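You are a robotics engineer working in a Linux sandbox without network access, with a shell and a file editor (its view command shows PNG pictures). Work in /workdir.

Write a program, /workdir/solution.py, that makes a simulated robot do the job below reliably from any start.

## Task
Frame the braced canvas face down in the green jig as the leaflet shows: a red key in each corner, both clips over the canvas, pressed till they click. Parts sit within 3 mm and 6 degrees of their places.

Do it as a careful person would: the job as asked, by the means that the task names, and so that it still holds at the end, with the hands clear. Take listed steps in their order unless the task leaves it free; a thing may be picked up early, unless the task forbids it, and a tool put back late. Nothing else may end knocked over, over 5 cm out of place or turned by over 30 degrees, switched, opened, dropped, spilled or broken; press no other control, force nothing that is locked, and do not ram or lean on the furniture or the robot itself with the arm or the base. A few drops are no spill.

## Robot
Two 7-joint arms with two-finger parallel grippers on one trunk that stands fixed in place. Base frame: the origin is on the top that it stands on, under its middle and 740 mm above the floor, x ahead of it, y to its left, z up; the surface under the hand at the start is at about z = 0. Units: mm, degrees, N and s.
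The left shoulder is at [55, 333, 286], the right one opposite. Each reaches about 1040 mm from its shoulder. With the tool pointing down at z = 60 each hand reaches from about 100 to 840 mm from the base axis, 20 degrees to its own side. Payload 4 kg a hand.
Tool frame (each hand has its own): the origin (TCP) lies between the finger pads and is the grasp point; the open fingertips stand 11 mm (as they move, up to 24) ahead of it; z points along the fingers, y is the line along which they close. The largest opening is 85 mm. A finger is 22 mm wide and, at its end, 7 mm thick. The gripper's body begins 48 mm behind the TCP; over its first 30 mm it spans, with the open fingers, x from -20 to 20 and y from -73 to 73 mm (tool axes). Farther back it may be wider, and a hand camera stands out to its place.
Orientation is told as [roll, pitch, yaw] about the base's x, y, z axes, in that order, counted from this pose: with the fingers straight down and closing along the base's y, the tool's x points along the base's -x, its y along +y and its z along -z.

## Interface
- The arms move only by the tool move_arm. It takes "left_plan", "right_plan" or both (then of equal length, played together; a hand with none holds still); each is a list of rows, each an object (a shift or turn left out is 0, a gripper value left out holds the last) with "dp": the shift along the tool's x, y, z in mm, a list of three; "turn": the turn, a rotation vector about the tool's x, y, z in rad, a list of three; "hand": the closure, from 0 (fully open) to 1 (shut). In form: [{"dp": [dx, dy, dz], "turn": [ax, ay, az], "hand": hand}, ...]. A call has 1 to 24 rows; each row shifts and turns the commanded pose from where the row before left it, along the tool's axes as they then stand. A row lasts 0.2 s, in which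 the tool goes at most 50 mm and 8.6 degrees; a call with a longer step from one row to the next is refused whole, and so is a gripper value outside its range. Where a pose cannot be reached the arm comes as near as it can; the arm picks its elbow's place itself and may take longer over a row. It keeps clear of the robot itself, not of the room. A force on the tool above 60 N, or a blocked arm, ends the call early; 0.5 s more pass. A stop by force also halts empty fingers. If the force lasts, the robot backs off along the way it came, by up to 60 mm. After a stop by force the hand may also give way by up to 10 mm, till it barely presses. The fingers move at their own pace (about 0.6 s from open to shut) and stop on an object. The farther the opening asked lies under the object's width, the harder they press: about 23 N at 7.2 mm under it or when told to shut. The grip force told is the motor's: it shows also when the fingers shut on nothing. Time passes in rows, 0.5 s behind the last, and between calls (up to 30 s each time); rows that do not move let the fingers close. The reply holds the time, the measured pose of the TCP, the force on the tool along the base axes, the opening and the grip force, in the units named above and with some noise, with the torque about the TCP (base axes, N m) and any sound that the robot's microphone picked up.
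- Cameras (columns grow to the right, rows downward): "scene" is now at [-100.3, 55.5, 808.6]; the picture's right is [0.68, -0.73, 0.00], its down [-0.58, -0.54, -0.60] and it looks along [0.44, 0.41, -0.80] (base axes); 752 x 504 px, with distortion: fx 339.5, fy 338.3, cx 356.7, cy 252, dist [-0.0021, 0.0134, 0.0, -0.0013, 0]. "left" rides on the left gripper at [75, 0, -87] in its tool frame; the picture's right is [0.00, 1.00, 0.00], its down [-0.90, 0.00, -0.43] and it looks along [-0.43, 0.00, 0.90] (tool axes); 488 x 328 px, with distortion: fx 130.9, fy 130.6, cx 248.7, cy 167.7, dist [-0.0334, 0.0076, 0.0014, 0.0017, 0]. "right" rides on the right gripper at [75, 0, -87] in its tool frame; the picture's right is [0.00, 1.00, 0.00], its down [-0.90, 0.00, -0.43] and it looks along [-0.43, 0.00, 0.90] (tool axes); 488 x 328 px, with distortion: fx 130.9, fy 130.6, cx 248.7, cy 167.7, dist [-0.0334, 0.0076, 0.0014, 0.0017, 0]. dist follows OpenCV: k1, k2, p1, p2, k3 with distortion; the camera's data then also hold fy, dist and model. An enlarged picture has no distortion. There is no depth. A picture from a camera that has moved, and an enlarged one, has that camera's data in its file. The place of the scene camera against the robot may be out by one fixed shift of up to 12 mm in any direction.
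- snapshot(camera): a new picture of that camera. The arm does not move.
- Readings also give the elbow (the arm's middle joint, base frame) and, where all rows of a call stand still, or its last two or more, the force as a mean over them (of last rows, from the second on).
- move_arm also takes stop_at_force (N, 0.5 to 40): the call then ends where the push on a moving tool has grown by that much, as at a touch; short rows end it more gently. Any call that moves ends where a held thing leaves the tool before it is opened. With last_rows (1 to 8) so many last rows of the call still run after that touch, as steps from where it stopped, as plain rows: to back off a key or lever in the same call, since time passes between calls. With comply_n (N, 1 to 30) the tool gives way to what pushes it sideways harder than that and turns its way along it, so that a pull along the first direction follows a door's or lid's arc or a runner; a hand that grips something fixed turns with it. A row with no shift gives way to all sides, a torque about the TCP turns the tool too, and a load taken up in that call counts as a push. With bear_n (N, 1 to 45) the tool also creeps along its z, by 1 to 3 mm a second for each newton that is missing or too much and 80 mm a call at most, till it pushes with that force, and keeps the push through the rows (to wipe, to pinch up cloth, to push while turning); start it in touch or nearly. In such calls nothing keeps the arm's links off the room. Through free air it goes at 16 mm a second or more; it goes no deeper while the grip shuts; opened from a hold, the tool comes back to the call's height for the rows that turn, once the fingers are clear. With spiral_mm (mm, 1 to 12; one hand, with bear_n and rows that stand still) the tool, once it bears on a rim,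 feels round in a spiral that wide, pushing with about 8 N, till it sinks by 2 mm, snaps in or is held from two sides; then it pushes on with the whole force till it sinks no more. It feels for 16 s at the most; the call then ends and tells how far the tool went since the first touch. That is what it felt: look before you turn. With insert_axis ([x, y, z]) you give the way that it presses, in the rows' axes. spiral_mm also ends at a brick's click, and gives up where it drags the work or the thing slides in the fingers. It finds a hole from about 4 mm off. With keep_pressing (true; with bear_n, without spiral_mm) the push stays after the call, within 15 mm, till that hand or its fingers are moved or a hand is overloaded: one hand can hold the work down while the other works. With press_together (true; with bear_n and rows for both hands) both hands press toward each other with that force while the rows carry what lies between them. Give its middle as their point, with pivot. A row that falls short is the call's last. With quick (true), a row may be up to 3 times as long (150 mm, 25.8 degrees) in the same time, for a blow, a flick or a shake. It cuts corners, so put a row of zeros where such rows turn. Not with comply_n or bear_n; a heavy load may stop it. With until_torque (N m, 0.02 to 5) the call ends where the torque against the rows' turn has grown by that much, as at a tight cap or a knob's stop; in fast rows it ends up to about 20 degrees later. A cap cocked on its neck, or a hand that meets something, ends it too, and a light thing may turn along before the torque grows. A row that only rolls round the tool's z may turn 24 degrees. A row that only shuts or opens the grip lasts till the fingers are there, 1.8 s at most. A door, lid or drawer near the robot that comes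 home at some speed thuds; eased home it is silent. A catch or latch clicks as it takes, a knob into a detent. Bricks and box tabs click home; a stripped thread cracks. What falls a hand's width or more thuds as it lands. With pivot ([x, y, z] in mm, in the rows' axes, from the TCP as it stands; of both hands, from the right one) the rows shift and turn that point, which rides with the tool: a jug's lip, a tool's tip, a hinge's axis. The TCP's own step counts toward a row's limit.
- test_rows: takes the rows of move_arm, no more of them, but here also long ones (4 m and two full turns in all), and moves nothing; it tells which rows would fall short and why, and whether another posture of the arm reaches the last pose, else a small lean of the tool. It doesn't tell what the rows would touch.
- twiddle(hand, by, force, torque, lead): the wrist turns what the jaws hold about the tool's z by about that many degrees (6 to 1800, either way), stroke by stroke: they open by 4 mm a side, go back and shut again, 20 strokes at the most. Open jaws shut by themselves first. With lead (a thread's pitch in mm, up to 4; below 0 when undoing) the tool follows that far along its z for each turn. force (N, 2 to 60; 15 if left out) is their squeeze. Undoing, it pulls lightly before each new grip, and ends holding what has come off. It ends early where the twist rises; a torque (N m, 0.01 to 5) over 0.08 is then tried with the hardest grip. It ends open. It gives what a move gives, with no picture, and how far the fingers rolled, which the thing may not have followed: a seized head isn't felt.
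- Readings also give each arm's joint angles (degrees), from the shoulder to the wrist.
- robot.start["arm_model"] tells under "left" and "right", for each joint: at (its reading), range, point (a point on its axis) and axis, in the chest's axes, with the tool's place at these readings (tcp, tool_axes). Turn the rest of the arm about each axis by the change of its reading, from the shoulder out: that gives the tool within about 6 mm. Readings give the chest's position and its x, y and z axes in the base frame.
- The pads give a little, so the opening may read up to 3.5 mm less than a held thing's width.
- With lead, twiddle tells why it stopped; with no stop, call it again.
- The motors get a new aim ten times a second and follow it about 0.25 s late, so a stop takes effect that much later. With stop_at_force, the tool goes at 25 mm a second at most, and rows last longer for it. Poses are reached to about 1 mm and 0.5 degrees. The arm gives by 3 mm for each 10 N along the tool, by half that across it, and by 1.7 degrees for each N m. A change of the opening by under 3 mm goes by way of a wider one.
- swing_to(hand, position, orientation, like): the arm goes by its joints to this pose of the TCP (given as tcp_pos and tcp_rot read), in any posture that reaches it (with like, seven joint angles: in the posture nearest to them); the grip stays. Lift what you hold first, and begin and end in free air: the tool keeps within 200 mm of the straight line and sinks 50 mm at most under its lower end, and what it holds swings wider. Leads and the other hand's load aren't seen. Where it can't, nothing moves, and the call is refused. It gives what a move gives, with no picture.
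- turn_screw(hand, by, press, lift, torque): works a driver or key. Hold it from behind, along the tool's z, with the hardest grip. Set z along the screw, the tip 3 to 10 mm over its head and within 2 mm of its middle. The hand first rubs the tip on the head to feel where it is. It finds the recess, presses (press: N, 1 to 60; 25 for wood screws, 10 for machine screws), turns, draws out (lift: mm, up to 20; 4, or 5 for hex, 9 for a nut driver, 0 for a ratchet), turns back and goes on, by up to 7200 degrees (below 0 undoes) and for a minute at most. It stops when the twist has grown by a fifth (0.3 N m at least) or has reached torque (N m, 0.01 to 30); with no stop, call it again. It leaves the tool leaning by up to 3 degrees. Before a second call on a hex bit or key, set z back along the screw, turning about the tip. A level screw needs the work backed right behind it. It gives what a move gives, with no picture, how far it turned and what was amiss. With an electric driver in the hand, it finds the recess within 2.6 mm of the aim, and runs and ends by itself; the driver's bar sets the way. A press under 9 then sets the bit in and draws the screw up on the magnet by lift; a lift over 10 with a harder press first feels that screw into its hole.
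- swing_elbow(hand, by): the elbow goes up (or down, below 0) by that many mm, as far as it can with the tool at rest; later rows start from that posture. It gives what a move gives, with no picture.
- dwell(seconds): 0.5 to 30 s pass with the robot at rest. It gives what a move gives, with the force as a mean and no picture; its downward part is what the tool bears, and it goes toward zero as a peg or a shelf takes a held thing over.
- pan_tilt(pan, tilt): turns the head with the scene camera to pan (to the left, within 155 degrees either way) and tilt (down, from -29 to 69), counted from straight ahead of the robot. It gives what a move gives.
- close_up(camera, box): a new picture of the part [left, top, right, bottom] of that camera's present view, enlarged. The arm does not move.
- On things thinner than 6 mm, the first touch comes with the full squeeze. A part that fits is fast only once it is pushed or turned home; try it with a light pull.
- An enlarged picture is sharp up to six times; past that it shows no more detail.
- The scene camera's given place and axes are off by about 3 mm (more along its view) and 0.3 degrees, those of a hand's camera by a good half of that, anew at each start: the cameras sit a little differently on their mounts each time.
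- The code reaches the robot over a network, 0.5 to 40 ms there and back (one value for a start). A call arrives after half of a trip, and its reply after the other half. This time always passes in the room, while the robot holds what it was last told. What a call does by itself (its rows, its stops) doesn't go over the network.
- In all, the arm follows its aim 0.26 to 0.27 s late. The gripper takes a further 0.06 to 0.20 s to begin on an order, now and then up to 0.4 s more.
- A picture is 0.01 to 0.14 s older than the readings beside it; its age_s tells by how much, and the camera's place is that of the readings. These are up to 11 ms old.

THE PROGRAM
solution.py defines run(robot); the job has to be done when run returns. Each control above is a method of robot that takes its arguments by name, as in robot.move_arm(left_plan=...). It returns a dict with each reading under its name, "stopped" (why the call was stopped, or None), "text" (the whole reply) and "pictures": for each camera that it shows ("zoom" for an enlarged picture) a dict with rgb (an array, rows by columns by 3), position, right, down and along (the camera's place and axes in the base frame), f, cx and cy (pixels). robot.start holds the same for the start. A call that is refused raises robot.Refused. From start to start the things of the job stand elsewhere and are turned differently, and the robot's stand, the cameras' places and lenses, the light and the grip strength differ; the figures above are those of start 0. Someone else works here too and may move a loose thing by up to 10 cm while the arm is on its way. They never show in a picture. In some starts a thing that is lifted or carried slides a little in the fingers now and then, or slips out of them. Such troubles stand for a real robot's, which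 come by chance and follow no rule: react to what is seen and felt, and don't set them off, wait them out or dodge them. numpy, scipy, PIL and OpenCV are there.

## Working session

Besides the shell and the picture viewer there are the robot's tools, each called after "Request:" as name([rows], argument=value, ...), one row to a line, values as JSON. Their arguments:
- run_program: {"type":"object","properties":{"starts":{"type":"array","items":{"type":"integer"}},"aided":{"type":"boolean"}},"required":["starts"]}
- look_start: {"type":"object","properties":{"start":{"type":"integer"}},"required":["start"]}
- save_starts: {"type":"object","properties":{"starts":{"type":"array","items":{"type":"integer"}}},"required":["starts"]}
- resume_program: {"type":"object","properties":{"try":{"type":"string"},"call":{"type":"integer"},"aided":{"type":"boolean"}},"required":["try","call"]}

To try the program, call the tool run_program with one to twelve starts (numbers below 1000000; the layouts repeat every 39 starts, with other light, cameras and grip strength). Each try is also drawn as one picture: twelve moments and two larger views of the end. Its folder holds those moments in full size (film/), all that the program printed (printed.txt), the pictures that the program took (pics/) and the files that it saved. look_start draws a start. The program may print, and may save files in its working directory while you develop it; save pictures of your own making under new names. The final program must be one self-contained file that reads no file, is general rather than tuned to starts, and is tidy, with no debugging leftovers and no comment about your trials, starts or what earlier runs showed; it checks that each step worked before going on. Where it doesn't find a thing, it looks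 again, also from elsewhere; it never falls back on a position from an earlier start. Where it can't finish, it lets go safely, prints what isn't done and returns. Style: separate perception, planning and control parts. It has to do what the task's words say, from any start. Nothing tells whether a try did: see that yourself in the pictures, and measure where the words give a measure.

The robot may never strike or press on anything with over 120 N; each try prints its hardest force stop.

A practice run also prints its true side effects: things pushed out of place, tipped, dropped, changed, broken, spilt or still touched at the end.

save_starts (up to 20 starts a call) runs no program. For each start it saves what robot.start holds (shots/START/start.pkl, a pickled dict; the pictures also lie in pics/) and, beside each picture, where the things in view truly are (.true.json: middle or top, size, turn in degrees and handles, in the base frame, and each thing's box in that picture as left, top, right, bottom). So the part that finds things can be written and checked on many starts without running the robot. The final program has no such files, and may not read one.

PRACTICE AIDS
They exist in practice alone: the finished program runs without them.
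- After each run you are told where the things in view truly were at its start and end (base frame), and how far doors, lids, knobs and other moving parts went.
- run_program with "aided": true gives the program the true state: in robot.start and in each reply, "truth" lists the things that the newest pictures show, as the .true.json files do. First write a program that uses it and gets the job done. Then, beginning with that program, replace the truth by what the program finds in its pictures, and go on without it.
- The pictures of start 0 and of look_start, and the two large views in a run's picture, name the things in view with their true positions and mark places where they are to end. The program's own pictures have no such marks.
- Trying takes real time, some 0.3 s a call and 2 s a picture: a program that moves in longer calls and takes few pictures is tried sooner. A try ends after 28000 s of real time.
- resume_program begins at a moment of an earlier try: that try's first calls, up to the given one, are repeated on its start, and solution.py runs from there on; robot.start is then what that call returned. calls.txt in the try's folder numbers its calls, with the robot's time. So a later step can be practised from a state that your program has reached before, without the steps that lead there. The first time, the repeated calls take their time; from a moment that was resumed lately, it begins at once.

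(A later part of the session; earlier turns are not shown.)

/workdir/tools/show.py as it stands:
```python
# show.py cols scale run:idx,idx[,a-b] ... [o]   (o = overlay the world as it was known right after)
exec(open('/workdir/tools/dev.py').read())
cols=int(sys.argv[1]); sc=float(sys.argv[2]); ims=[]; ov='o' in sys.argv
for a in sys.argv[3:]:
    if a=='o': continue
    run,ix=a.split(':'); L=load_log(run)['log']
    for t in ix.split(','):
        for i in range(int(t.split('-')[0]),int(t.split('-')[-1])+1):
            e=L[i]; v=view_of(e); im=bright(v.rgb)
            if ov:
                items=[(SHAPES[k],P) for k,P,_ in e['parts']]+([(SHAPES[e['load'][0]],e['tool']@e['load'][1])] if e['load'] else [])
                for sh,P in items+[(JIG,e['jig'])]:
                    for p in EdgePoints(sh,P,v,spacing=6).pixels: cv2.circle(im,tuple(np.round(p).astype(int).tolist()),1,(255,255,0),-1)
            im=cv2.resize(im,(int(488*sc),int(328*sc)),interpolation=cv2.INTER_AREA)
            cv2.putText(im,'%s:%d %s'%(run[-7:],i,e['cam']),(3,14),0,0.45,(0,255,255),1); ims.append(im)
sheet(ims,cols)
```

```bash
cd /workdir && sed -n 1,135p runs/017_start13/trace.txt | cut -c1-190
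```

```text
[   0|  2] jig score 0.59
[   0|  2] leaflet score 0.76
[   0|  2] room (294.3 -3.1 0.0|-89.7) leaf (512.8 64.4 0.0|-86.3) -596 456 -372
[   3|  9]   rec long moulding NO (335.2 173.0 0.0|-4.0) d (0.0 0.0 0.0|-0.0) 0.70/22 0.50/10 3..7
[   3| 11]   rec long moulding NO (335.4 173.4 0.0|-4.0) d (0.2 0.4 0.0|-0.0) 0.76/24 0.29/22 [8, 9]
[   3| 11]   rec long moulding OK (300.3 295.8 0.0|1.2) d (0.0 -0.0 0.0|-0.0) 0.69/31 0.54/20 3..7
[   3| 11]   rec long moulding NO (335.2 173.0 0.0|-4.0) d (0.0 0.0 0.0|-0.0) 0.70/22 0.50/10 3..7
[   3| 11]   rec long moulding NO (335.2 173.0 0.0|-4.0) d (0.0 -0.0 0.0|-0.0) 0.70/22 0.50/10 3..7
[   3| 11]   rec short moulding OK (363.5 -201.4 0.0|-170.2) d (-0.0 0.0 0.0|-0.0) 0.53/20 0.69/21 3..7
[   3| 11]   rec short moulding OK (245.6 -283.3 0.0|-177.7) d (-0.0 0.0 0.0|0.0) 0.54/20 0.68/20 3..7
[   3| 11]   rec canvas OK (287.0 -408.4 0.0|14.4) d (0.0 0.0 0.0|0.0) 0.83/65 0.80/46 0.38/2 0.87/61 3..7
[   3| 12]   rec key OK (152.5 91.4 0.0|-6.0) d (-0.3 -0.9 0.0|10.1) 0.77/38 [10]
[   3| 13]   rec key OK (199.5 350.9 0.0|-19.6) d (-0.1 0.1 0.0|-0.9) 0.79/35 [11]
[   3| 14]   rec key OK (314.2 466.9 0.0|-76.0) d (-0.2 -0.2 0.0|-2.0) 0.84/30 [12]
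[   3| 15]   rec key OK (272.4 366.2 0.0|-34.0) d (-0.3 -0.1 0.0|0.9) 0.77/33 [13]
[   3| 16]   rec clip OK (99.4 250.7 0.0|116.2) d (0.1 -0.2 0.0|-3.2) 0.68/95 [14]
[   3| 17]   rec clip OK (377.6 365.6 0.0|26.7) d (0.2 -0.1 0.0|-2.7) 0.71/91 [15]
[  34| 22]   rec long moulding OK (335.1 173.0 0.0|-4.0) d (0.0 0.0 0.0|-0.0) 0.73/32 0.55/20 3..18
[  34| 22] FOUND 11 right 618.5771536268717
[  55| 37] mount (-0.8 0.7 1.4|-0.3 -0.3 -0.0) score 0.88 jig (294.8 -0.8 0.0|-90.0) 20..29
[  55| 37] PLAN long moulding left (302.4 298.0 0.0|0.9) -> 0 (213.3 -0.8 12.0|-90.0) lean 12 gc 0.7 open 52 cost 1.8 3.0s
[  65| 40]   rec long moulding OK (302.8 301.4 0.0|0.9) d (0.5 3.3 0.0|0.0) 0.82/27 0.00/0 [30]
[  70| 43]   grip 34.1 F 28 err [-0.7 -0.1 -0.3]
[  75| 46]   inhand 0.87/70 in tool axes (-0.5 -0.0 0.4|-0.0 -0.4 0.0) [31]
[  78| 49]   trim (0.5 0.1 0.1|-0.0 -0.0 -0.0)
[  81| 50]   lower left -0.2 part-seat (0.5 -0.5 -0.2|-0.1 -0.3 -0.1) F [-0.1  0.1 -0.4]
[  84| 53]   rec long moulding OK (212.7 -1.4 12.0|-90.1) d (0.7 -0.6 0.0|-0.0) 0.81/33 0.00/0 [32]
[  84| 53] FITTED long moulding 0 (0.7 -0.6 0.0|-0.0)
[  84| 53] PLAN long moulding left (336.6 175.1 0.0|-4.2) -> 1 (376.3 -0.9 12.0|90.0) lean 0 gc 2.8 open 43 cost 4.5 3.1s
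[  93| 56]   rec long moulding OK (337.2 176.3 0.0|-4.2) d (0.6 1.3 0.0|-0.0) 0.84/37 0.71/15 [33, 34]
[  98| 59]   grip 33.9 F 28 err [-0.2  0.2 -0.2]
[ 107| 63]   trim (-0.1 0.2 0.1|-0.1 -0.0 0.2)
[ 110| 64]   lower left 0.5 part-seat (-0.3 -0.2 0.5|0.0 0.1 -0.2) F [ 0.   0.6 -0.5]
[ 113| 68]   rec long moulding OK (376.9 -1.4 12.0|89.8) d (-0.5 -0.6 0.0|-0.1) 0.82/39 0.75/15 [35, 36]
[ 113| 68] FITTED long moulding 1 (-0.5 -0.6 0.0|-0.1)
[ 113| 68] PLAN short moulding left (363.1 -199.5 0.0|-170.5) -> 0 (294.9 106.1 12.0|180.0) lean 0 gc 0.0 open 52 cost 0.9 1.8s
[ 120| 72]   rec short moulding OK (364.2 -201.4 0.0|-170.5) d (-0.8 2.1 0.0|0.1) 0.75/27 0.80/36 [37, 38]
[ 126| 75]   grip 34.0 F 28 err [ 0.  -0.4 -0.1]
[ 131| 78]   inhand 0.81/70 in tool axes (-0.0 0.3 0.1|0.2 -0.4 0.3) [39]
[ 134| 80]   trim (-0.1 0.3 -0.3|-0.0 -0.0 0.1)
[ 136| 81]   lower left 0.2 part-seat (0.4 0.0 0.2|-0.1 -0.0 -0.1) F [-0.2 -0.8  0.2]
[ 137| 82]   trim (0.4 0.0 0.1|-0.0 0.1 0.1)
[ 140| 83]   lower left -0.2 part-seat (0.7 0.0 -0.2|-0.2 -0.3 -0.2) F [ 0.6 -0.1  0.4]
[ 142| 87]   rec short moulding OK (293.7 105.9 12.0|179.9) d (1.2 0.1 0.0|-0.1) 0.78/33 0.76/33 [40, 41]
[ 142| 87] FITTED short moulding 0 (1.2 0.1 0.0|-0.1)
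[ 142| 87] PLAN short moulding left (244.8 -280.8 0.0|-178.0) -> 1 (294.8 -107.7 12.0|-0.0) lean 0 gc 0.0 open 52 cost 1.8 0.6s
[ 148| 91]   rec short moulding OK (244.9 -283.6 0.0|-178.0) d (-0.1 2.8 0.0|0.1) 0.72/26 0.79/36 [42, 43]
[ 154| 94]   grip 34.0 F 28 err [ 0.2  0.3 -0.2]
[ 166| 97]   inhand 0.85/70 in tool axes (-0.2 -0.1 0.8|-0.0 -0.6 0.0) [44]
[ 169| 99]   trim (-0.3 -0.4 0.1|-0.0 -0.1 -0.0)
[ 171|100]   lower left -0.7 part-seat (0.3 -0.2 -0.7|-0.1 -0.1 0.0) F [-0.2  0.7 -0.8]
[ 172|101]   trim (-0.3 0.2 -0.3|0.1 -0.1 -0.0)
[ 175|102]   lower left -0.8 part-seat (0.4 -0.4 -0.8|-0.1 -0.4 0.0) F [0.2 0.8 0.3]
[ 177|106]   rec short moulding OK (295.0 -108.4 12.0|0.0) d (0.2 -0.7 0.0|0.0) 0.80/34 0.72/34 [45, 46]
[ 177|106] FITTED short moulding 1 (0.2 -0.7 0.0|0.0)
[ 177|106] PLAN key left (317.1 469.0 0.0|-76.3) -> 0 (376.6 -108.4 18.5|-135.1) lean 0 gc 0.0 open 40 cost 1.3 2.4s
[ 186|109]   rec key OK (318.3 473.3 0.0|-76.5) d (-3.8 2.1 0.0|-0.2) 0.86/58 [47]
[ 191|112]   grip 21.9 F 28 err [-0.4 -0.5  0.1]
[ 197|115]   frame (0.7 -0.6 0.0|-0.0) (-1.0 -0.4 0.0|-0.1) (1.2 0.1 0.0|-0.1) (0.5 -1.2 0.0|0.1) [48]
[ 199|117]   trim (0.2 0.3 -0.4|0.1 -0.0 -0.1)
[ 201|118]   lower left 0.1 part-seat (-0.2 -0.5 0.1|-0.0 0.1 0.1) F [-0.8  1.   0.7]
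[ 207|123]   press True z 57.9 F [ 0.3 -0.3  2.1]
[ 209|125]   rec key NO (376.7 -108.9 18.5|-135.1) d (-0.0 0.0 0.0|-0.0) 0.00/0 [49]
[ 209|125]   recover Trouble('a key is not in its place')
[ 224|140] see [151.7 483.8   0. ] 103 left
[ 234|145] see [ 135.4 -514.5    0. ] 106 right
[ 242|149] see [8.8 1.3 0. ] 10 right
[ 248|151]   route 3 0.4s
[ 248|151]   route 3 0.4s
[ 256|154] see [ 48.8 409.6   0. ] 7 left
[ 256|155]   route 3 0.2s
[ 266|158] see [703.  269.5   0. ] 33 left
[ 266|160]   route None 3.9s
[ 266|160]   recover Trouble('the left arm finds no free way')
[ 286|173] see [151.7 483.8   0. ] 103 left
[ 296|178] see [ 135.4 -514.5    0. ] 106 right
[ 306|181] see [8.8 1.3 0. ] 10 right
[ 306|182]   route None 9.1s
[ 306|182]   recover Trouble('the right arm finds no free way')
[ 329|196] see [152.5 483.3   0. ] 104 left
[ 340|201] see [ 135.4 -514.5    0. ] 106 right
[ 349|204] see [8.8 1.3 0. ] 10 right
[ 349|205]   route 5 2.6s
[ 370|210] see [ 48.8 409.6   0. ] 7 right
[ 377|213] see [-23.8 -38.    0. ] 3 right
[ 377|213]   route 3 0.7s
[ 393|217] see [703.  269.5   0. ] 33 left
[ 404|221] see [ 708.  -120.8    0. ] 19 right
[ 404|222] see [730.8 -73.1   0. ] 5 None
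[ 404|222] FOUND 10 right 618.5771536268717
[ 404|222] PLAN key right (201.8 353.6 0.0|-19.9) -> 1 (376.2 105.4 18.5|-45.1) lean 0 gc 0.0 open 40 cost 1.6 2.3s
[ 426|236] mount (0.3 1.9 0.4|-0.0 -0.1 -0.1) score 0.84 jig (295.1 -0.1 0.0|-89.9) 94..102
[ 426|236] PLAN key right (201.8 353.6 0.0|-19.9) -> 1 (376.2 105.4 18.5|-45.1) lean 0 gc 0.0 open 40 cost 2.0 1.6s
[ 439|240]   rec key OK (202.3 356.8 0.0|-19.4) d (-0.6 3.1 0.0|0.5) 0.86/58 [103]
[ 444|243]   grip 22.1 F 28 err [-0.1 -0.3  0.4]
[ 449|246]   frame (0.7 -0.6 0.0|-0.0) (-0.6 -0.6 0.0|-0.1) (0.9 0.0 0.0|-0.0) (0.5 -1.2 0.0|0.1) [104]
[ 452|249]   trim (0.1 0.6 -0.2|-0.2 -0.1 -0.1)
[ 454|250]   lower left -0.1 part-seat (0.3 -0.3 -0.1|-0.1 -0.1 0.1) F [-0.4 -0.6  4.2]
[ 461|255]   press True z 57.7 F [-0.1  0.3  2.9]
[ 463|257]   rec key NO (374.2 104.4 18.5|13.6) d (-0.6 -2.5 0.0|58.7) 0.28/6 [105]
[ 463|257]   recover Trouble('a key is not in its place')
[ 476|271] see [151.7 483.8   0. ] 103 left
[ 487|276] see [ 135.4 -514.5    0. ] 106 right
[ 496|279] see [8.8 1.3 0. ] 10 right
[ 496|280]   route None 9.0s
[ 496|280]   recover Trouble('the right arm finds no free way')
[ 520|295] see [146.9 486.1   0. ] 107 left
[ 531|301] see [ 128.9 -509.9    0. ] 104 right
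[ 540|304] see [-4.7 -4.6  0. ] 8 right
[ 552|308] see [ 48.8 409.6   0. ] 7 left
[ 561|311]   route 2 2.0s
[ 571|313] see [-57.2  -4.6   0. ] 4 right
[ 582|317] see [703.  269.5   0. ] 33 left
[ 593|321] see [ 708.  -120.8    0. ] 19 right
[ 593|322] see [730.8 -73.1   0. ] 5 None
[ 593|322] FOUND 9 right 618.5771536268717
[ 593|322] PLAN key right (274.8 368.6 0.0|-34.3) -> 1 (376.3 105.7 18.5|-45.1) lean 12 gc 0.7 open 40 cost 1.8 1.7s
[ 605|326]   rec key OK (275.7 371.8 0.0|-34.1) d (-1.0 3.1 0.0|0.2) 0.86/44 [137]
[ 611|330]   recover Trouble('the fingers closed to 0 mm on a key')
[ 613|331] PLAN key right (275.7 371.8 0.0|-34.1) -> 1 (376.3 105.7 18.5|-45.1) lean 12 gc 0.7 open 40 cost 2.2 2.1s
[ 616|333]   rec key NO (275.7 371.8 0.0|-34.1) d (0.0 0.0 0.0|0.0) 0.00/44 [138]
[ 616|333]   recover Trouble('a key is not where it was seen')
[ 622|339]   rec key OK (270.8 459.6 0.0|-38.8) d (-0.1 -0.1 0.0|-1.9) 0.79/21 [142]
[ 628|341] see [162.7 472.7   0. ] 109 left
[ 632|343] see [ 59.7 412.    0. ] 6 left
[ 644|355] see [151.7 483.8   0. ] 103 left
[ 655|360] see [ 136.4 -514.5    0. ] 107 right
[ 664|363] see [8.8 1.3 0. ] 10 right
[ 664|364]   route None 8.8s
[ 664|364]   recover Trouble('the right arm finds no free way')
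[ 686|371] see [163.8 472.9   0. ] 110 left
[ 689|373] see [ 59.7 412.    0. ] 6 left
[ 703|385] see [151.7 483.8   0. ] 103 left
[ 714|390] see [ 135.4 -514.5    0. ] 106 right
[ 722|393] see [8.8 1.3 0. ] 10 right
```

```bash
cd /workdir && python3 tools/show.py 3 1 017_start13:30-36,39,47-49,103-105,137 o; sed -n 135,400p runs/017_start13/trace.txt | grep -v "see \[" | cut -c1-170 | head -60
```

```text
[ 722|394]   route 4 1.5s
[ 773|409] FOUND 9 right 618.5771536268717
[ 773|409] PLAN key left (270.8 459.6 0.0|-38.8) -> 2 (212.7 105.8 18.5|-135.1) lean 12 gc 0.7 open 40 cost 3.7 1.1s
[ 786|414]   rec key OK (270.4 459.4 0.0|-39.4) d (-0.2 -0.4 0.0|-0.6) 0.88/62 [174]
[ 792|417]   grip 22.1 F 28 err [0.1 0.1 0.1]
[ 797|420]   inhand 0.89/42 in tool axes (-0.3 0.3 0.3|0.1 -0.3 -0.0) [175]
[ 797|421]   frame (1.0 -0.6 0.0|-0.0) (-0.6 -0.6 0.0|-0.1) (0.4 0.6 0.0|-0.1) (0.5 -1.2 0.0|0.1) [176]
[ 800|423]   trim (0.3 -0.3 -0.2|-0.2 -0.1 -0.2)
[ 802|424]   lower left 0.0 part-seat (-0.2 0.2 0.0|0.0 -0.1 0.2) F [0.5 0.4 1. ]
[ 808|429]   press True z 59.4 F [-0.2  0.6  2.9]
[ 810|431]   rec key NO (207.1 111.7 18.5|166.7) d (-0.3 -8.6 0.0|-58.2) 0.27/2 [177]
[ 810|431]   recover Trouble('a key is not in its place')
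[ 855|460]   route None 8.8s
[ 855|460]   recover Trouble('the right arm finds no free way')
[ 908|489]   route 4 1.7s
[ 962|504] FOUND 8 right 618.5771536268717
[ 962|504] PLAN key right (153.6 94.4 0.0|-6.2) -> 1 (376.6 105.4 18.5|-45.1) lean 0 gc 2.5 open 31 cost 3.3 2.4s
[ 972|508]   rec key OK (153.0 94.7 0.0|-6.9) d (-0.6 0.3 0.0|-0.7) 0.77/73 [213]
[ 978|511]   grip 12.6 F 27 err [-0.1  0.8 -0. ]
[ 981|514]   frame (1.0 -0.6 0.0|-0.0) (-1.0 -0.3 0.0|-0.0) (0.4 0.8 0.0|-0.1) (0.5 -1.2 0.0|0.1) [214]
[ 984|517]   trim (-0.1 0.4 -0.2|0.0 0.0 -0.2)
[ 986|518]   lower left 4.6 part-seat (-0.1 0.4 4.6|0.0 0.0 0.2) F [-0.4  0.5 -0.3]
[ 987|519]   recover Trouble('a key did not go into its place')
[ 988|521]   frame (1.0 -0.6 0.0|-0.0) (-0.8 -0.4 0.0|0.0) (0.3 0.5 0.0|-0.1) (0.5 -1.2 0.0|0.1) [215]
[ 990|523]   trim (0.2 0.4 0.4|0.0 0.0 -0.1)
[ 992|524]   lower left 4.7 part-seat (0.2 -0.1 4.7|0.0 0.0 0.2) F [ 0.2 -1.4  1.6]
[ 993|525]   recover Trouble('a key did not go into its place')
[ 994|527]   frame (1.0 -0.6 0.0|-0.0) (-0.5 -0.3 0.0|0.0) (0.5 0.2 0.0|-0.1) (0.5 -1.2 0.0|0.1) [216]
[ 996|529]   trim (0.3 -0.2 0.3|0.0 0.0 -0.1)
[ 998|530]   lower left 4.7 part-seat (0.2 0.3 4.7|0.0 0.0 0.2) F [-1.   0.5  0.8]
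[ 999|531]   recover Trouble('a key did not go into its place')
[1000|533]   frame (1.0 -0.6 0.0|-0.0) (-0.4 -0.3 0.0|0.0) (0.5 0.1 0.0|-0.1) (0.5 -1.2 0.0|0.1) [217]
[1003|536]   trim (-0.2 -0.1 -0.6|0.0 0.0 -0.2)
[1005|537]   lower left 4.6 part-seat (-0.2 0.8 4.6|0.0 0.0 0.2) F [-0.1 -0.2  1.4]
[1006|538]   recover Trouble('a key did not go into its place')
[1007|540]   frame (1.0 -0.6 0.0|-0.0) (-0.5 -0.4 0.0|0.1) (0.5 0.0 0.0|-0.2) (0.5 -1.2 0.0|0.1) [218]
[1009|542]   trim (0.2 0.1 -0.1|0.0 0.0 -0.2)
[1010|543]   lower left 4.7 part-seat (0.0 0.5 4.7|0.0 0.0 0.2) F [ 0.  -0.5  0.5]
[1012|544]   recover Trouble('a key did not go into its place')
[1013|546]   frame (1.0 -0.6 0.0|-0.0) (-0.5 -0.4 0.0|0.1) (0.4 0.0 0.0|-0.2) (0.5 -1.2 0.0|0.1) [219]
[1015|548]   trim (-0.2 0.5 -0.0|0.0 0.0 -0.2)
[1016|549]   lower left 4.7 part-seat (-0.3 0.4 4.7|0.0 0.0 0.2) F [ 0.  -0.3  0. ]
[1018|550]   recover Trouble('a key did not go into its place')
[1019|552]   frame (1.0 -0.6 0.0|-0.0) (-0.9 -0.4 0.0|0.1) (0.4 0.3 0.0|-0.2) (0.5 -1.2 0.0|0.1) [220]
[1021|554]   trim (0.0 0.2 -0.1|0.0 0.0 -0.2)
[1023|555]   lower left 4.8 part-seat (0.2 0.3 4.8|0.0 0.0 0.2) F [-0.1 -0.2  1.8]
[1024|556]   recover Trouble('a key did not go into its place')
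[1025|558]   frame (1.0 -0.6 0.0|-0.0) (-0.7 -0.5 0.0|0.1) (0.3 0.1 0.0|-0.2) (0.5 -1.2 0.0|0.1) [221]
[1027|560]   trim (-0.2 -0.2 -0.0|0.0 0.0 -0.2)
[1029|561]   lower left 4.5 part-seat (0.6 0.3 4.5|0.0 0.0 0.2) F [ 0.5 -0.2  0.9]
[1030|562]   recover Trouble('a key did not go into its place')
[1031|564]   frame (1.0 -0.6 0.0|-0.0) (-0.7 -0.5 0.0|0.1) (0.3 0.0 0.0|-0.3) (0.5 -1.2 0.0|0.1) [222]
[1033|566]   trim (-0.1 -0.0 0.4|0.0 0.0 -0.2)
[1035|567]   lower left 4.7 part-seat (-0.1 0.1 4.7|0.0 0.0 0.2) F [-0.3 -0.2  0.6]
[1036|568]   recover Trouble('a key did not go into its place')
[1037|570]   frame (1.0 -0.6 0.0|-0.0) (-0.7 -0.5 0.0|0.1) (0.3 -0.1 0.0|-0.3) (0.5 -1.2 0.0|0.1) [223]
[1039|572]   trim (0.2 0.4 -0.2|0.0 0.0 -0.3)
[1041|573]   lower left 4.7 part-seat (-0.1 0.5 4.7|0.0 0.0 0.3) F [-0.3 -0.6  0.7]
[1042|574]   recover Trouble('a key did not go into its place')
[1048|575] END real 1297 cpu 222 pics 224
```

View /workdir/view/a.png

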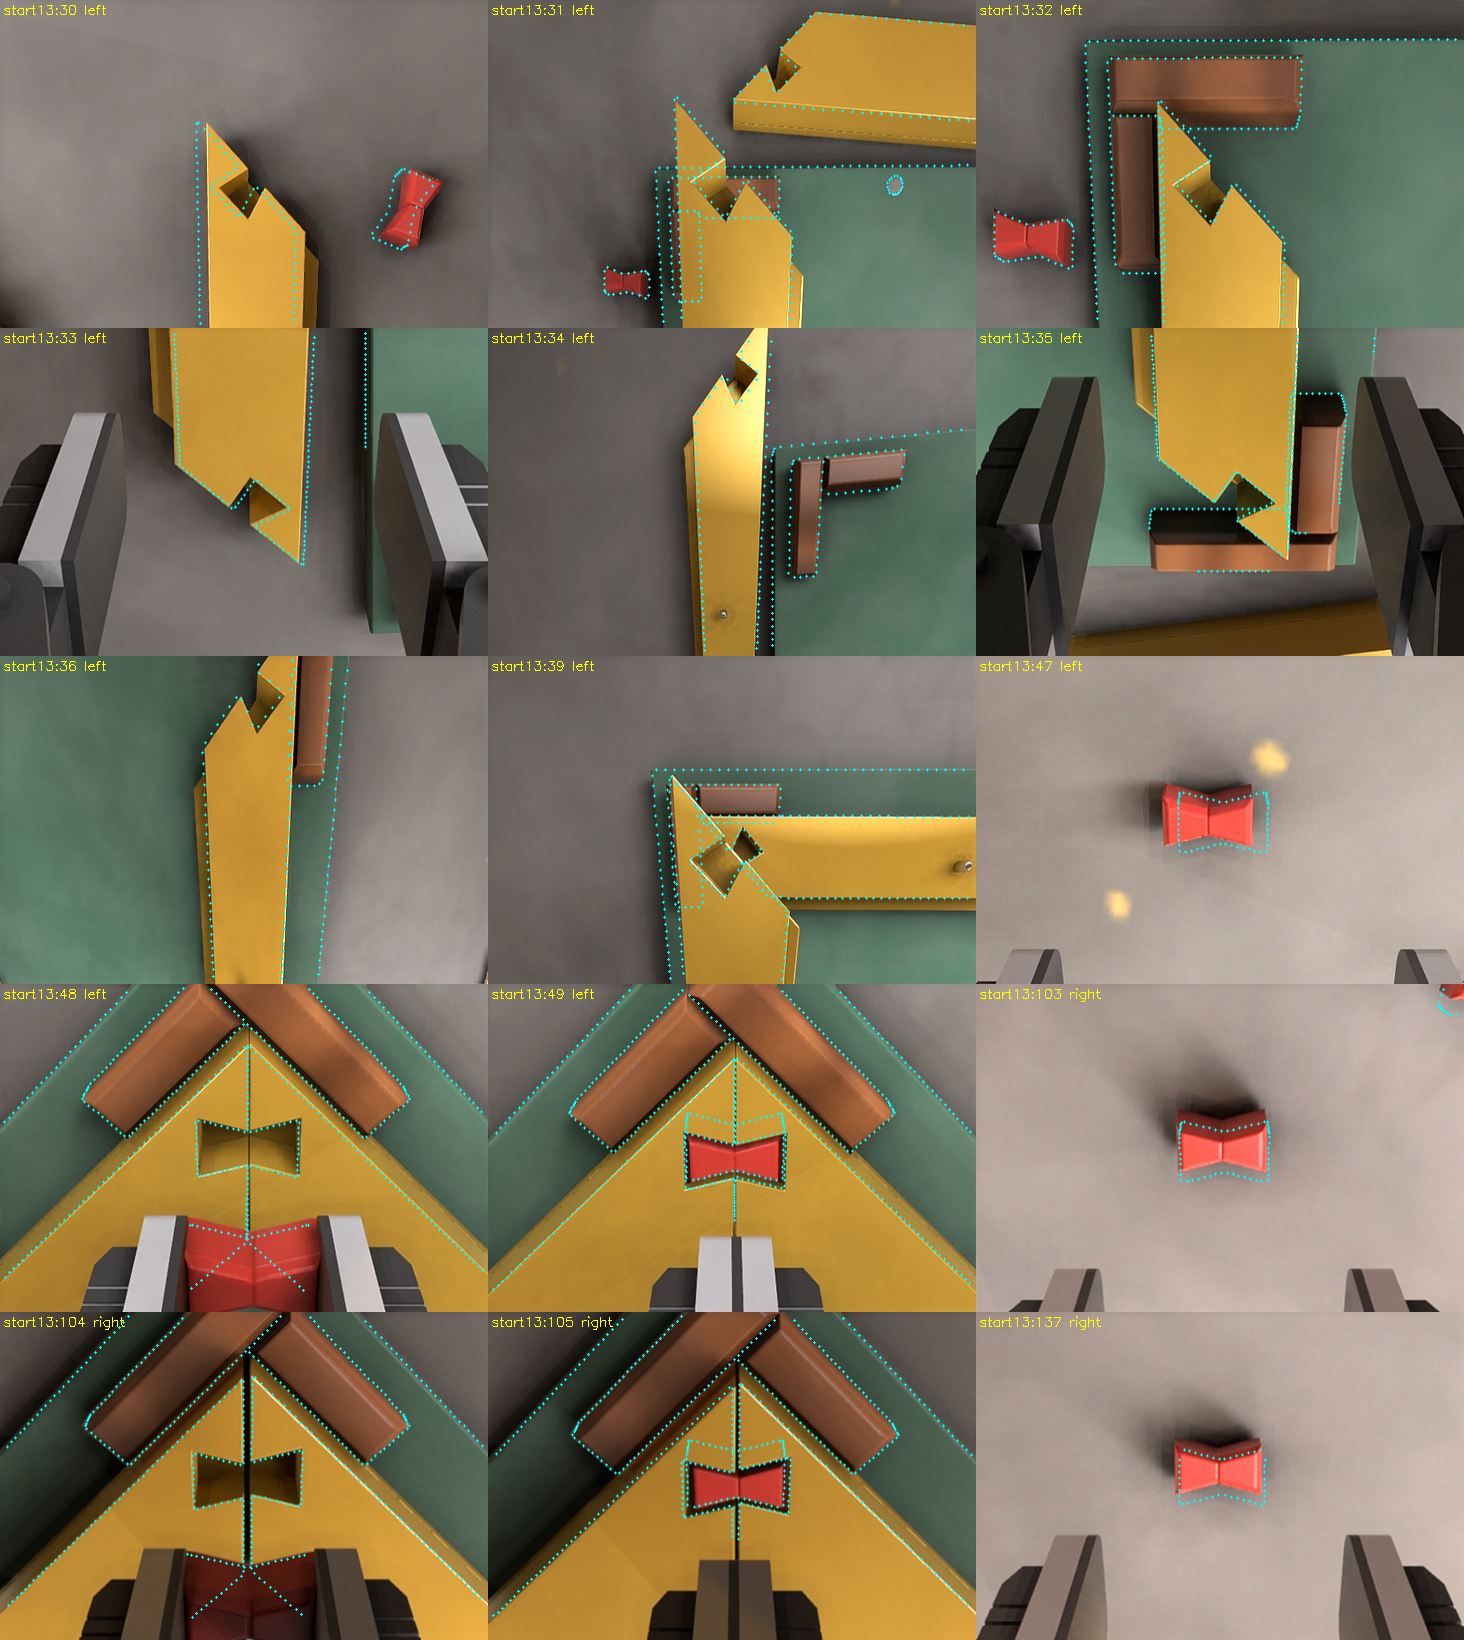

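```bash
cd /workdir && sed -n 1,200p runs/017_start3/trace.txt | grep -v "rec \|trim\|lower\|grip\|inhand\|FITTED" | cut -c1-150 | head -48; echo; grep -v "rec \|trim\|lower\|grip\|inhand\|FITTED\|frame\|did not go" runs/017_start5/trace.txt | cut -c1-150 | head -60; tail -12 runs/017_start5/calls.txt | cut -c1-250
```

```text
[   0|  2] jig score 0.68
[   0|  2] leaflet score 0.71
[   0|  2] room (292.3 2.3 0.0|-90.1) leaf (506.6 -47.8 0.0|-88.0) -596 456 -372
[  58| 34] mount (0.3 0.1 -0.1|0.0 -0.1 -0.1) score 0.85 jig (295.4 0.5 0.0|-89.8) 20..27
[  69| 37] see [144.3 485.    0. ] 104 left
[  82| 43] see [ 137.4 -512.5    0. ] 102 right
[  96| 48] see [ 9.1 -1.3  0. ] 9 right
[  96| 49]   route 3 0.4s
[ 109| 52] see [-19.8 -28.    0. ] 3 right
[ 118| 54] see [ 634.2 -269.3    0. ] 14 right
[ 131| 57] see [711.  113.7   0. ] 34 left
[ 131| 58] see [726.2 -19.3   0. ] 27 None
[ 143| 59] see [ 40.8 398.6   0. ] 1 left
[ 143| 59] FOUND 10 right 640.0
[ 143| 59] PLAN long moulding left (301.0 193.9 0.0|-13.7) -> 0 (213.9 0.2 12.0|-89.8) lean 0 gc 0.0 open 52 cost 1.1 2.0s
[ 165| 74] mount (-0.7 -0.0 2.5|0.0 -0.1 0.0) score 0.86 jig (295.0 -0.0 0.0|-89.9) 37..46
[ 165| 74] PLAN long moulding left (301.0 193.9 0.0|-13.7) -> 0 (213.9 0.2 12.0|-89.8) lean 0 gc 0.0 open 52 cost 1.1 1.4s
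[ 194| 91] PLAN long moulding left (299.0 279.0 0.0|0.1) -> 1 (376.9 0.9 12.0|90.2) lean 12 gc 0.7 open 52 cost 2.0 1.4s
[ 222|109] PLAN short moulding left (321.6 -243.6 0.0|-173.5) -> 0 (295.0 107.4 12.0|-179.8) lean 0 gc 0.0 open 52 cost 0.8 1.5s
[ 252|131] PLAN short moulding left (380.2 -172.1 0.0|-177.7) -> None (124.0 -144.1 0.0|135.2) lean 24 gc 4.9 open 43 cost 6.7 13.3s
[ 276|134]   recover Trouble('a short moulding is not where it was seen')
[ 294|143] see [ 574.4 -262.4    0. ] 4 right
[ 314|155] see [150.  484.5   0. ] 103 left
[ 327|160] see [ 143.6 -511.9    0. ] 97 right
[ 338|166] see [16.7 -0.1  0. ] 9 right
[ 346|168] see [-56.7  21.8   0. ] 3 right
[ 355|170] see [712.3 121.3   0. ] 32 left
[ 372|174] see [ 715.3 -221.8    0. ] 31 right
[ 372|175] see [730.5 -41.7   0. ] 26 None
[ 372|175]   route 3 1.1s
[ 389|178] see [ 21.9 375.5   0. ] 1 right
[ 389|178] FOUND 10 right 640.0
[ 389|178] PLAN short moulding right (380.7 -170.5 0.0|-177.6) -> None (364.3 -223.2 0.0|-179.8) lean 24 gc 4.9 open 43 cost 5.7 13.5s
[ 389|178]   route 2 2.8s
[ 430|193] PLAN short moulding right (364.3 -223.2 0.0|-179.8) -> 1 (295.8 -106.4 12.0|0.2) lean 0 gc 0.0 open 52 cost 1.7 0.6s
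[ 464|212] PLAN key right (135.6 87.5 0.0|-14.9) -> 1 (377.3 108.2 18.5|-44.9) lean 0 gc 0.5 open 31 cost 0.9 3.4s
[ 481|221]   frame (-0.1 0.3 0.0|-0.1) (0.2 -0.8 0.0|-0.1) (-1.1 -0.5 0.0|-0.1) (-1.0 -0.3 0.0|0.3) [96]
[ 492|230]   press True z 58.0 F [ 0.2 -1.4  2.6]
[ 494|232]   recover Trouble('a key is not in its place')
[ 514|245] see [145.3 486.8   0. ] 105 left
[ 527|250] see [ 131.8 -509.3    0. ] 104 right
[ 540|255] see [16.7 -0.1  0. ] 9 right
[ 551|258] see [ 689.7 -249.2    0. ] 30 right
[ 569|262] see [714.7 106.5   0. ] 36 left
[ 580|265] see [-56.5 -34.8   0. ] 2 left
[ 580|265] see [728.9 -21.7   0. ] 26 None
[ 580|265]   route None 8.9s
[ 580|265]   recover Trouble('the left arm finds no free way')

[   0|  2] jig score 0.76
[   0|  2] leaflet score 0.76
[   0|  2] room (305.3 299.3 0.0|-90.4) leaf (479.7 213.1 0.0|-86.8) -604 448 -376
[  75| 33] mount (0.3 -2.2 2.1|-0.2 0.1 0.1) score 0.89 jig (295.1 299.8 0.0|-90.0) 17..25
[  82| 34] see [ 85. -31.   5.] 1 left
[ 100| 37] see [169.9 544.5   0. ] 136 left
[ 119| 46] see [681.  445.6   0. ] 52 left
[ 140| 51] see [722.   76.5   0. ] 24 right
[ 162| 55] see [412.9 882.6   0. ] 1 left
[ 162| 55]   route 3 0.7s
[ 172| 58] see [-52.8 -34.5   0. ] 1 left
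[ 172| 58]   route 2 2.5s
[ 183| 60] see [ 29.8 385.    0. ] 1 left
[ 183| 60]   route None 8.4s
[ 183| 60]   recover Trouble('the left arm finds no free way')
[ 183| 60] PLAN long moulding left (364.8 484.2 0.0|-0.0) -> 1 (376.6 299.8 12.0|90.0) lean 0 gc 0.0 open 52 cost 2.1 0.6s
[ 257| 94] see [178.4 508.    0. ] 118 left
[ 270|101] see [365.7 779.2   0. ] 39 left
[ 283|107] see [304.8 624.8  22. ] 2 left
[ 283|109] FOUND 11 right 623.7599279073211
[ 283|109] PLAN long moulding left (304.8 623.6 0.0|-159.7) -> None (519.2 -116.2 0.0|45.0) lean 0 gc 0.0 open 52 cost 0.8 12.4s
[ 309|117]   route 4 3.7s
[ 332|126] PLAN long moulding right (519.2 -116.2 0.0|45.0) -> 0 (213.6 299.8 12.0|-90.0) lean 0 gc 0.0 open 52 cost 3.1 0.7s
[ 356|140] mount (-0.9 1.8 0.4|-0.1 -0.0 0.0) score 0.90 jig (294.9 299.9 0.0|-89.9) 72..79
[ 356|140] PLAN long moulding right (519.2 -116.2 0.0|45.0) -> 0 (213.6 299.8 12.0|-90.0) lean 0 gc 0.0 open 52 cost 2.1 0.6s
[ 389|158] PLAN short moulding right (255.3 102.7 0.0|-0.3) -> 1 (295.2 192.9 12.0|0.0) lean 0 gc 0.0 open 52 cost 0.7 1.5s
[ 417|177] PLAN short moulding left (201.0 20.8 0.0|-174.3) -> 0 (295.1 406.7 12.0|-180.0) lean 12 gc 0.7 open 52 cost 2.9 1.5s
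[ 454|200] PLAN key left (291.7 707.1 0.0|9.3) -> 1 (377.5 407.5 18.5|-45.0) lean 0 gc 0.0 open 40 cost 0.6 1.6s
[ 480|218]   press True z 57.8 F [-0.3  0.3  3.2]
[ 482|220]   recover Trouble('a key is not in its place')
[ 494|226] see [205.3 477.6   0. ] 81 left
[ 497|230] see [143.1 375.8   0. ] 5 left
[ 512|246] see [160.9 504.5   0. ] 133 left
[ 516|250] see [310.4 798.7   0. ] 95 left
[ 521|253] see [ 86.8 393.    0. ] 13 left
[ 532|256] see [10.3 -2.9  0. ] 9 left
[ 532|257]   route 3 0.6s
[ 542|260] see [704. 369.   0.] 58 left
[ 547|262] see [199.1 753.8   0. ] 2 left
[ 547|262] see [708.1 147.4   0. ] 45 None
[ 557|264] see [-0.8 23.7  0. ] 2 left
[ 557|264] FOUND 10 right 623.7599279073211
[ 557|264] PLAN key left (140.1 733.4 0.0|57.7) -> 1 (377.9 407.6 18.5|-45.0) lean 0 gc 0.0 open 40 cost 1.0 1.4s
[ 692|389] Trace        ~~~~~~~^^
  File "solution.py", line 2038, in run
    self.mover.rest(arm)
    ~~~~~~~~~~~~~~~^^^^^
  File "solution.py", line 1789, in rest
    self.travel(arm, self.planner.rest(arm.side))
    ~~~~~~~~~~~^^^^^^^^^^^^^^^^^^^^^^^^^^^^^^^^^^
  File "solution.py", line 1782, in travel
    return arm.follow(route)
           ~~~~~~~~~~^^^^^^^
  File "solution.py", line 1601, in follow
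    self.swing(posture)
    ~~~~~~~~~~^^^^^^^^^
  File "solution.py", line 1593, in swing
    reply = self.rig.call("swing_to", hand=self.side, position=place_of(pose).tolist(),
                          orientation=roll_pitch_yaw(pose), like=(posture / DEG).tolist())
  File "solution.py", line 2241, in g
378 679.4 s swing_to
379 680.6 s move_arm
380 682.0 s move_arm
381 682.9 s swing_to
382 682.9 s close_up
383 684.4 s move_arm
384 685.3 s swing_to
385 686.1 s swing_to
386 687.4 s move_arm
387 688.7 s move_arm
388 690.4 s swing_to
389 691.6 s swing_to
```

View /workdir/runs/017_start13/film.png

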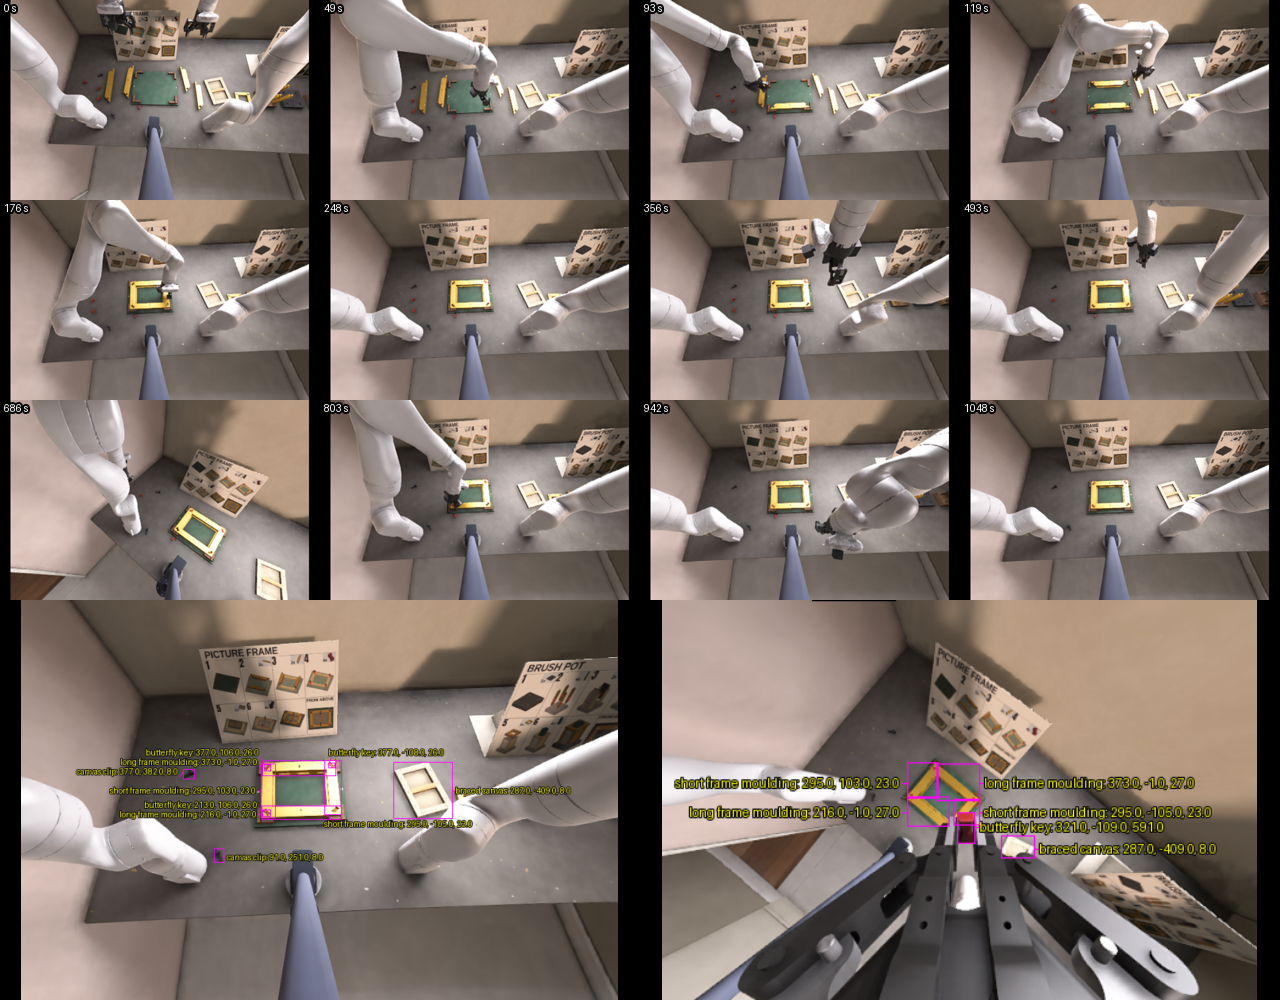

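```bash
cd /workdir && grep -h "heard" runs/017_*/trace.txt | head; grep -il "heard" runs/*/printed.txt; grep -h -i "heard" runs/0{09,10,11,12}*/printed.txt | cut -c1-200 | head; ls runs/017_start13 runs/017_start13/film | head -40; ls view
```

```text
runs/011_start3/printed.txt
press t 333.6 [217.3, 0.4, 62.5] [0.0, -0.1, -179.9] cmd [217.1   0.8  62.5] F [-1.69, -0.18, 0.86] w 15.8 g 44.3  ['heard: snap']
runs/017_start13:
calls.txt
film
film.png
log.pkl
pics
printed.txt
solution.py
trace.txt

runs/017_start13/film:
00_0s.png
01_49s.png
02_93s.png
03_119s.png
04_176s.png
05_248s.png
06_356s.png
07_493s.png
08_686s.png
09_803s.png
10_942s.png
11_1048s.png
a.png
b.png
```

```bash
cd /workdir && ls runs/002_start1/pics runs/003_start1/pics | grep png | head -40; python3 - <<'E'
import cv2,glob,numpy as np
fs=sorted(glob.glob('/workdir/runs/002_start1/pics/*zoom*.png'))
ims=[cv2.resize(cv2.imread(f),(250,168)) for f in fs[:24]]
for i,im in enumerate(ims): cv2.putText(im,fs[i].split('/')[-1][:3],(3,14),0,0.5,(0,255,255),1)
while len(ims)%6: ims.append(ims[0]*0)
cv2.imwrite('/workdir/view/a.png',np.vstack([np.hstack(ims[i:i+6]) for i in range(0,len(ims),6)]))
E
```

```text
000_left.png
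000_right.png
000_scene.png
000_left.png
000_right.png
000_scene.png
001_zoom.png
002_zoom.png
003_zoom.png
004_zoom.png
005_zoom.png
006_zoom.png
007_zoom.png
008_zoom.png
009_zoom.png
010_zoom.pngTraceback (most recent call last):
  File "<stdin>", line 6, in <module>
    return _nx.concatenate(arrs, 0, dtype=dtype, casting=casting)
           ~~~~~~~~~~~~~~~^^^^^^^^^^^^^^^^^^^^^^^^^^^^^^^^^^^^^^^
ValueError: need at least one array to concatenate
```

```bash
cd /workdir && python3 - <<'E'
import cv2,glob,numpy as np
fs=sorted(glob.glob('/workdir/runs/003_start1/pics/*zoom*.png'))
ims=[cv2.resize(cv2.imread(f),(400,268),interpolation=cv2.INTER_AREA) for f in fs[:12]]
for i,im in enumerate(ims): cv2.putText(im,fs[i].split('/')[-1][:3],(3,14),0,0.5,(0,255,255),1)
while len(ims)%4: ims.append(ims[0]*0)
cv2.imwrite('/workdir/view/a.png',np.vstack([np.hstack(ims[i:i+4]) for i in range(0,len(ims),4)]))
E
```

```text
(no output)
```

View /workdir/view/a.png

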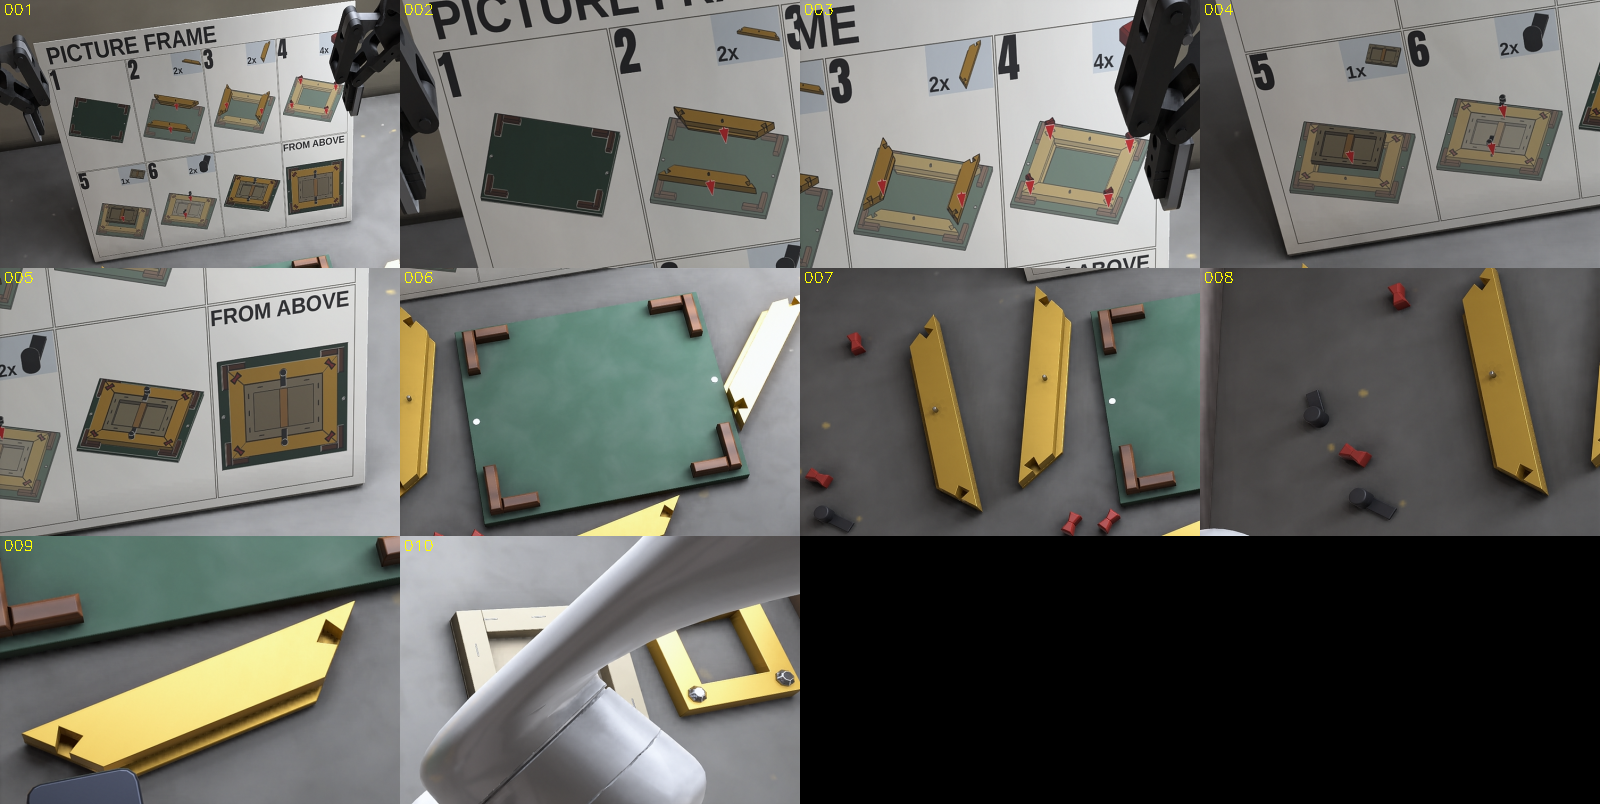

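```bash
cd /workdir && cat /tmp/t9.py; grep -h "mount" runs/01[567]*/trace.txt | sed 's/.*jig//' | cut -c1-28 | sort | uniq | tr '\n' ' '
```

```text
exec(open('/workdir/tools/dev.py').read())
for k in map(int,sys.argv[1:]):
    w,C,q=true_world(k); P=Planner(w,C); out=[]; t00=time.time()
    print('layout',k,'jig',w.jig[:2,3].round(),round(yaw_of(w.jig)/DEG),len(w.parts))
    def go(side,end,load=None,opening=50):
        o='left' if side=='right' else 'right'; t0=time.time()
        r=Space(w,C[side],C[o].body(q[o]),opening,load).route(q[side],end,P.random)
        if r is None: pickle.dump((k,side,q[side],end,q[o],opening,[(p.kind,p.pose,p.place) for p in w.parts],load and (w.parts.index(load.part),load.in_tool)),open('/tmp/none_%d_%d.pkl'%(k,len(w.fitted(*PLACES))),'wb'))
        T=0 if r is None else sum(np.abs(a-b).max() for a,b in zip([q[side]]+r,r))/DEG/20
        q[side]=end; return ('NONE' if r is None else '%d/%.0fs'%(len(r),T))+('[%.1f]'%(time.time()-t0) if time.time()-t0>1 else '')
    print('  park',[ (go(s,P.rest(s)),round(q[s][0]/DEG)) for s in C]); cur=None
    for kind in PLACES:
        n=0
        while w.loose(kind) and n<8:
            n+=1; t0=time.time()
            tr=P.transfer(kind,{s:(q[s],0 if s==cur else 1) for s in C}); t1=time.time()-t0
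            if tr is None: print('  ',kind,'NO PLAN',[p.pose[:2,3].round() for p in w.loose(kind)],w.open_places(kind),'%.1f'%t1); break
            pk=go(cur,P.rest(cur)) if cur not in (None,tr.side) else ''
            cur=tr.side; a=go(cur,tr.posture); load=Load(tr.part,tr.grasp,inverse(tr.grasp.tool))
            g,put=P.delivery(cur,load,[tr.goal],q[cur]); b=go(cur,put,load,tr.grasp.width)
            lean=np.degrees(np.arccos(-tr.grasp.tool[2,2]))
            if tr.grasp.cost>0.6 or g.place is None or 'NONE' in a+b+pk or '[' in a+b+pk or t1>3 or len(sys.argv)<4:
                print('  ',kind,tr.part.pose[:2,3].round(),cur,'->',g.place,g.pose[:2,3].round(),'lean %.0f gc %.1f cost %.1f'%(lean,tr.grasp.cost,tr.cost),pk,a,b,'t %.1f'%t1)
            tr.part.pose=g.pose; tr.part.place=g.place
    print('  total %.0f s'%(time.time()-t00))
 (245.1 349.4 0.0|-89.9) 45.  (294.2 -99.9 0.0|-90.2) 23.  (294.8 -0.8 0.0|-90.0) 20..  (294.8 -50.4 0.0|-89.9) 23.  (294.9 -49.7 0.0|-90.0) 128  (294.9 299.9 0.0|-89.9) 72.  (295.0 -0.0 0.0|-89.9) 37..  (295.0 -0.8 0.0|-90.2) 30..  (295.0 -100.3 0.0|-89.9) 19  (295.0 -50.2 0.0|-90.1) 22.  (295.1 -0.1 0.0|-89.9) 94..  (295.1 -0.2 0.0|-90.0) 15..  (295.1 -99.9 0.0|-90.1) 17.  (295.1 299.8 0.0|-90.0) 17.  (295.1 400.2 0.0|-90.0) 32.  (295.4 0.5 0.0|-89.8) 20..2 
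```

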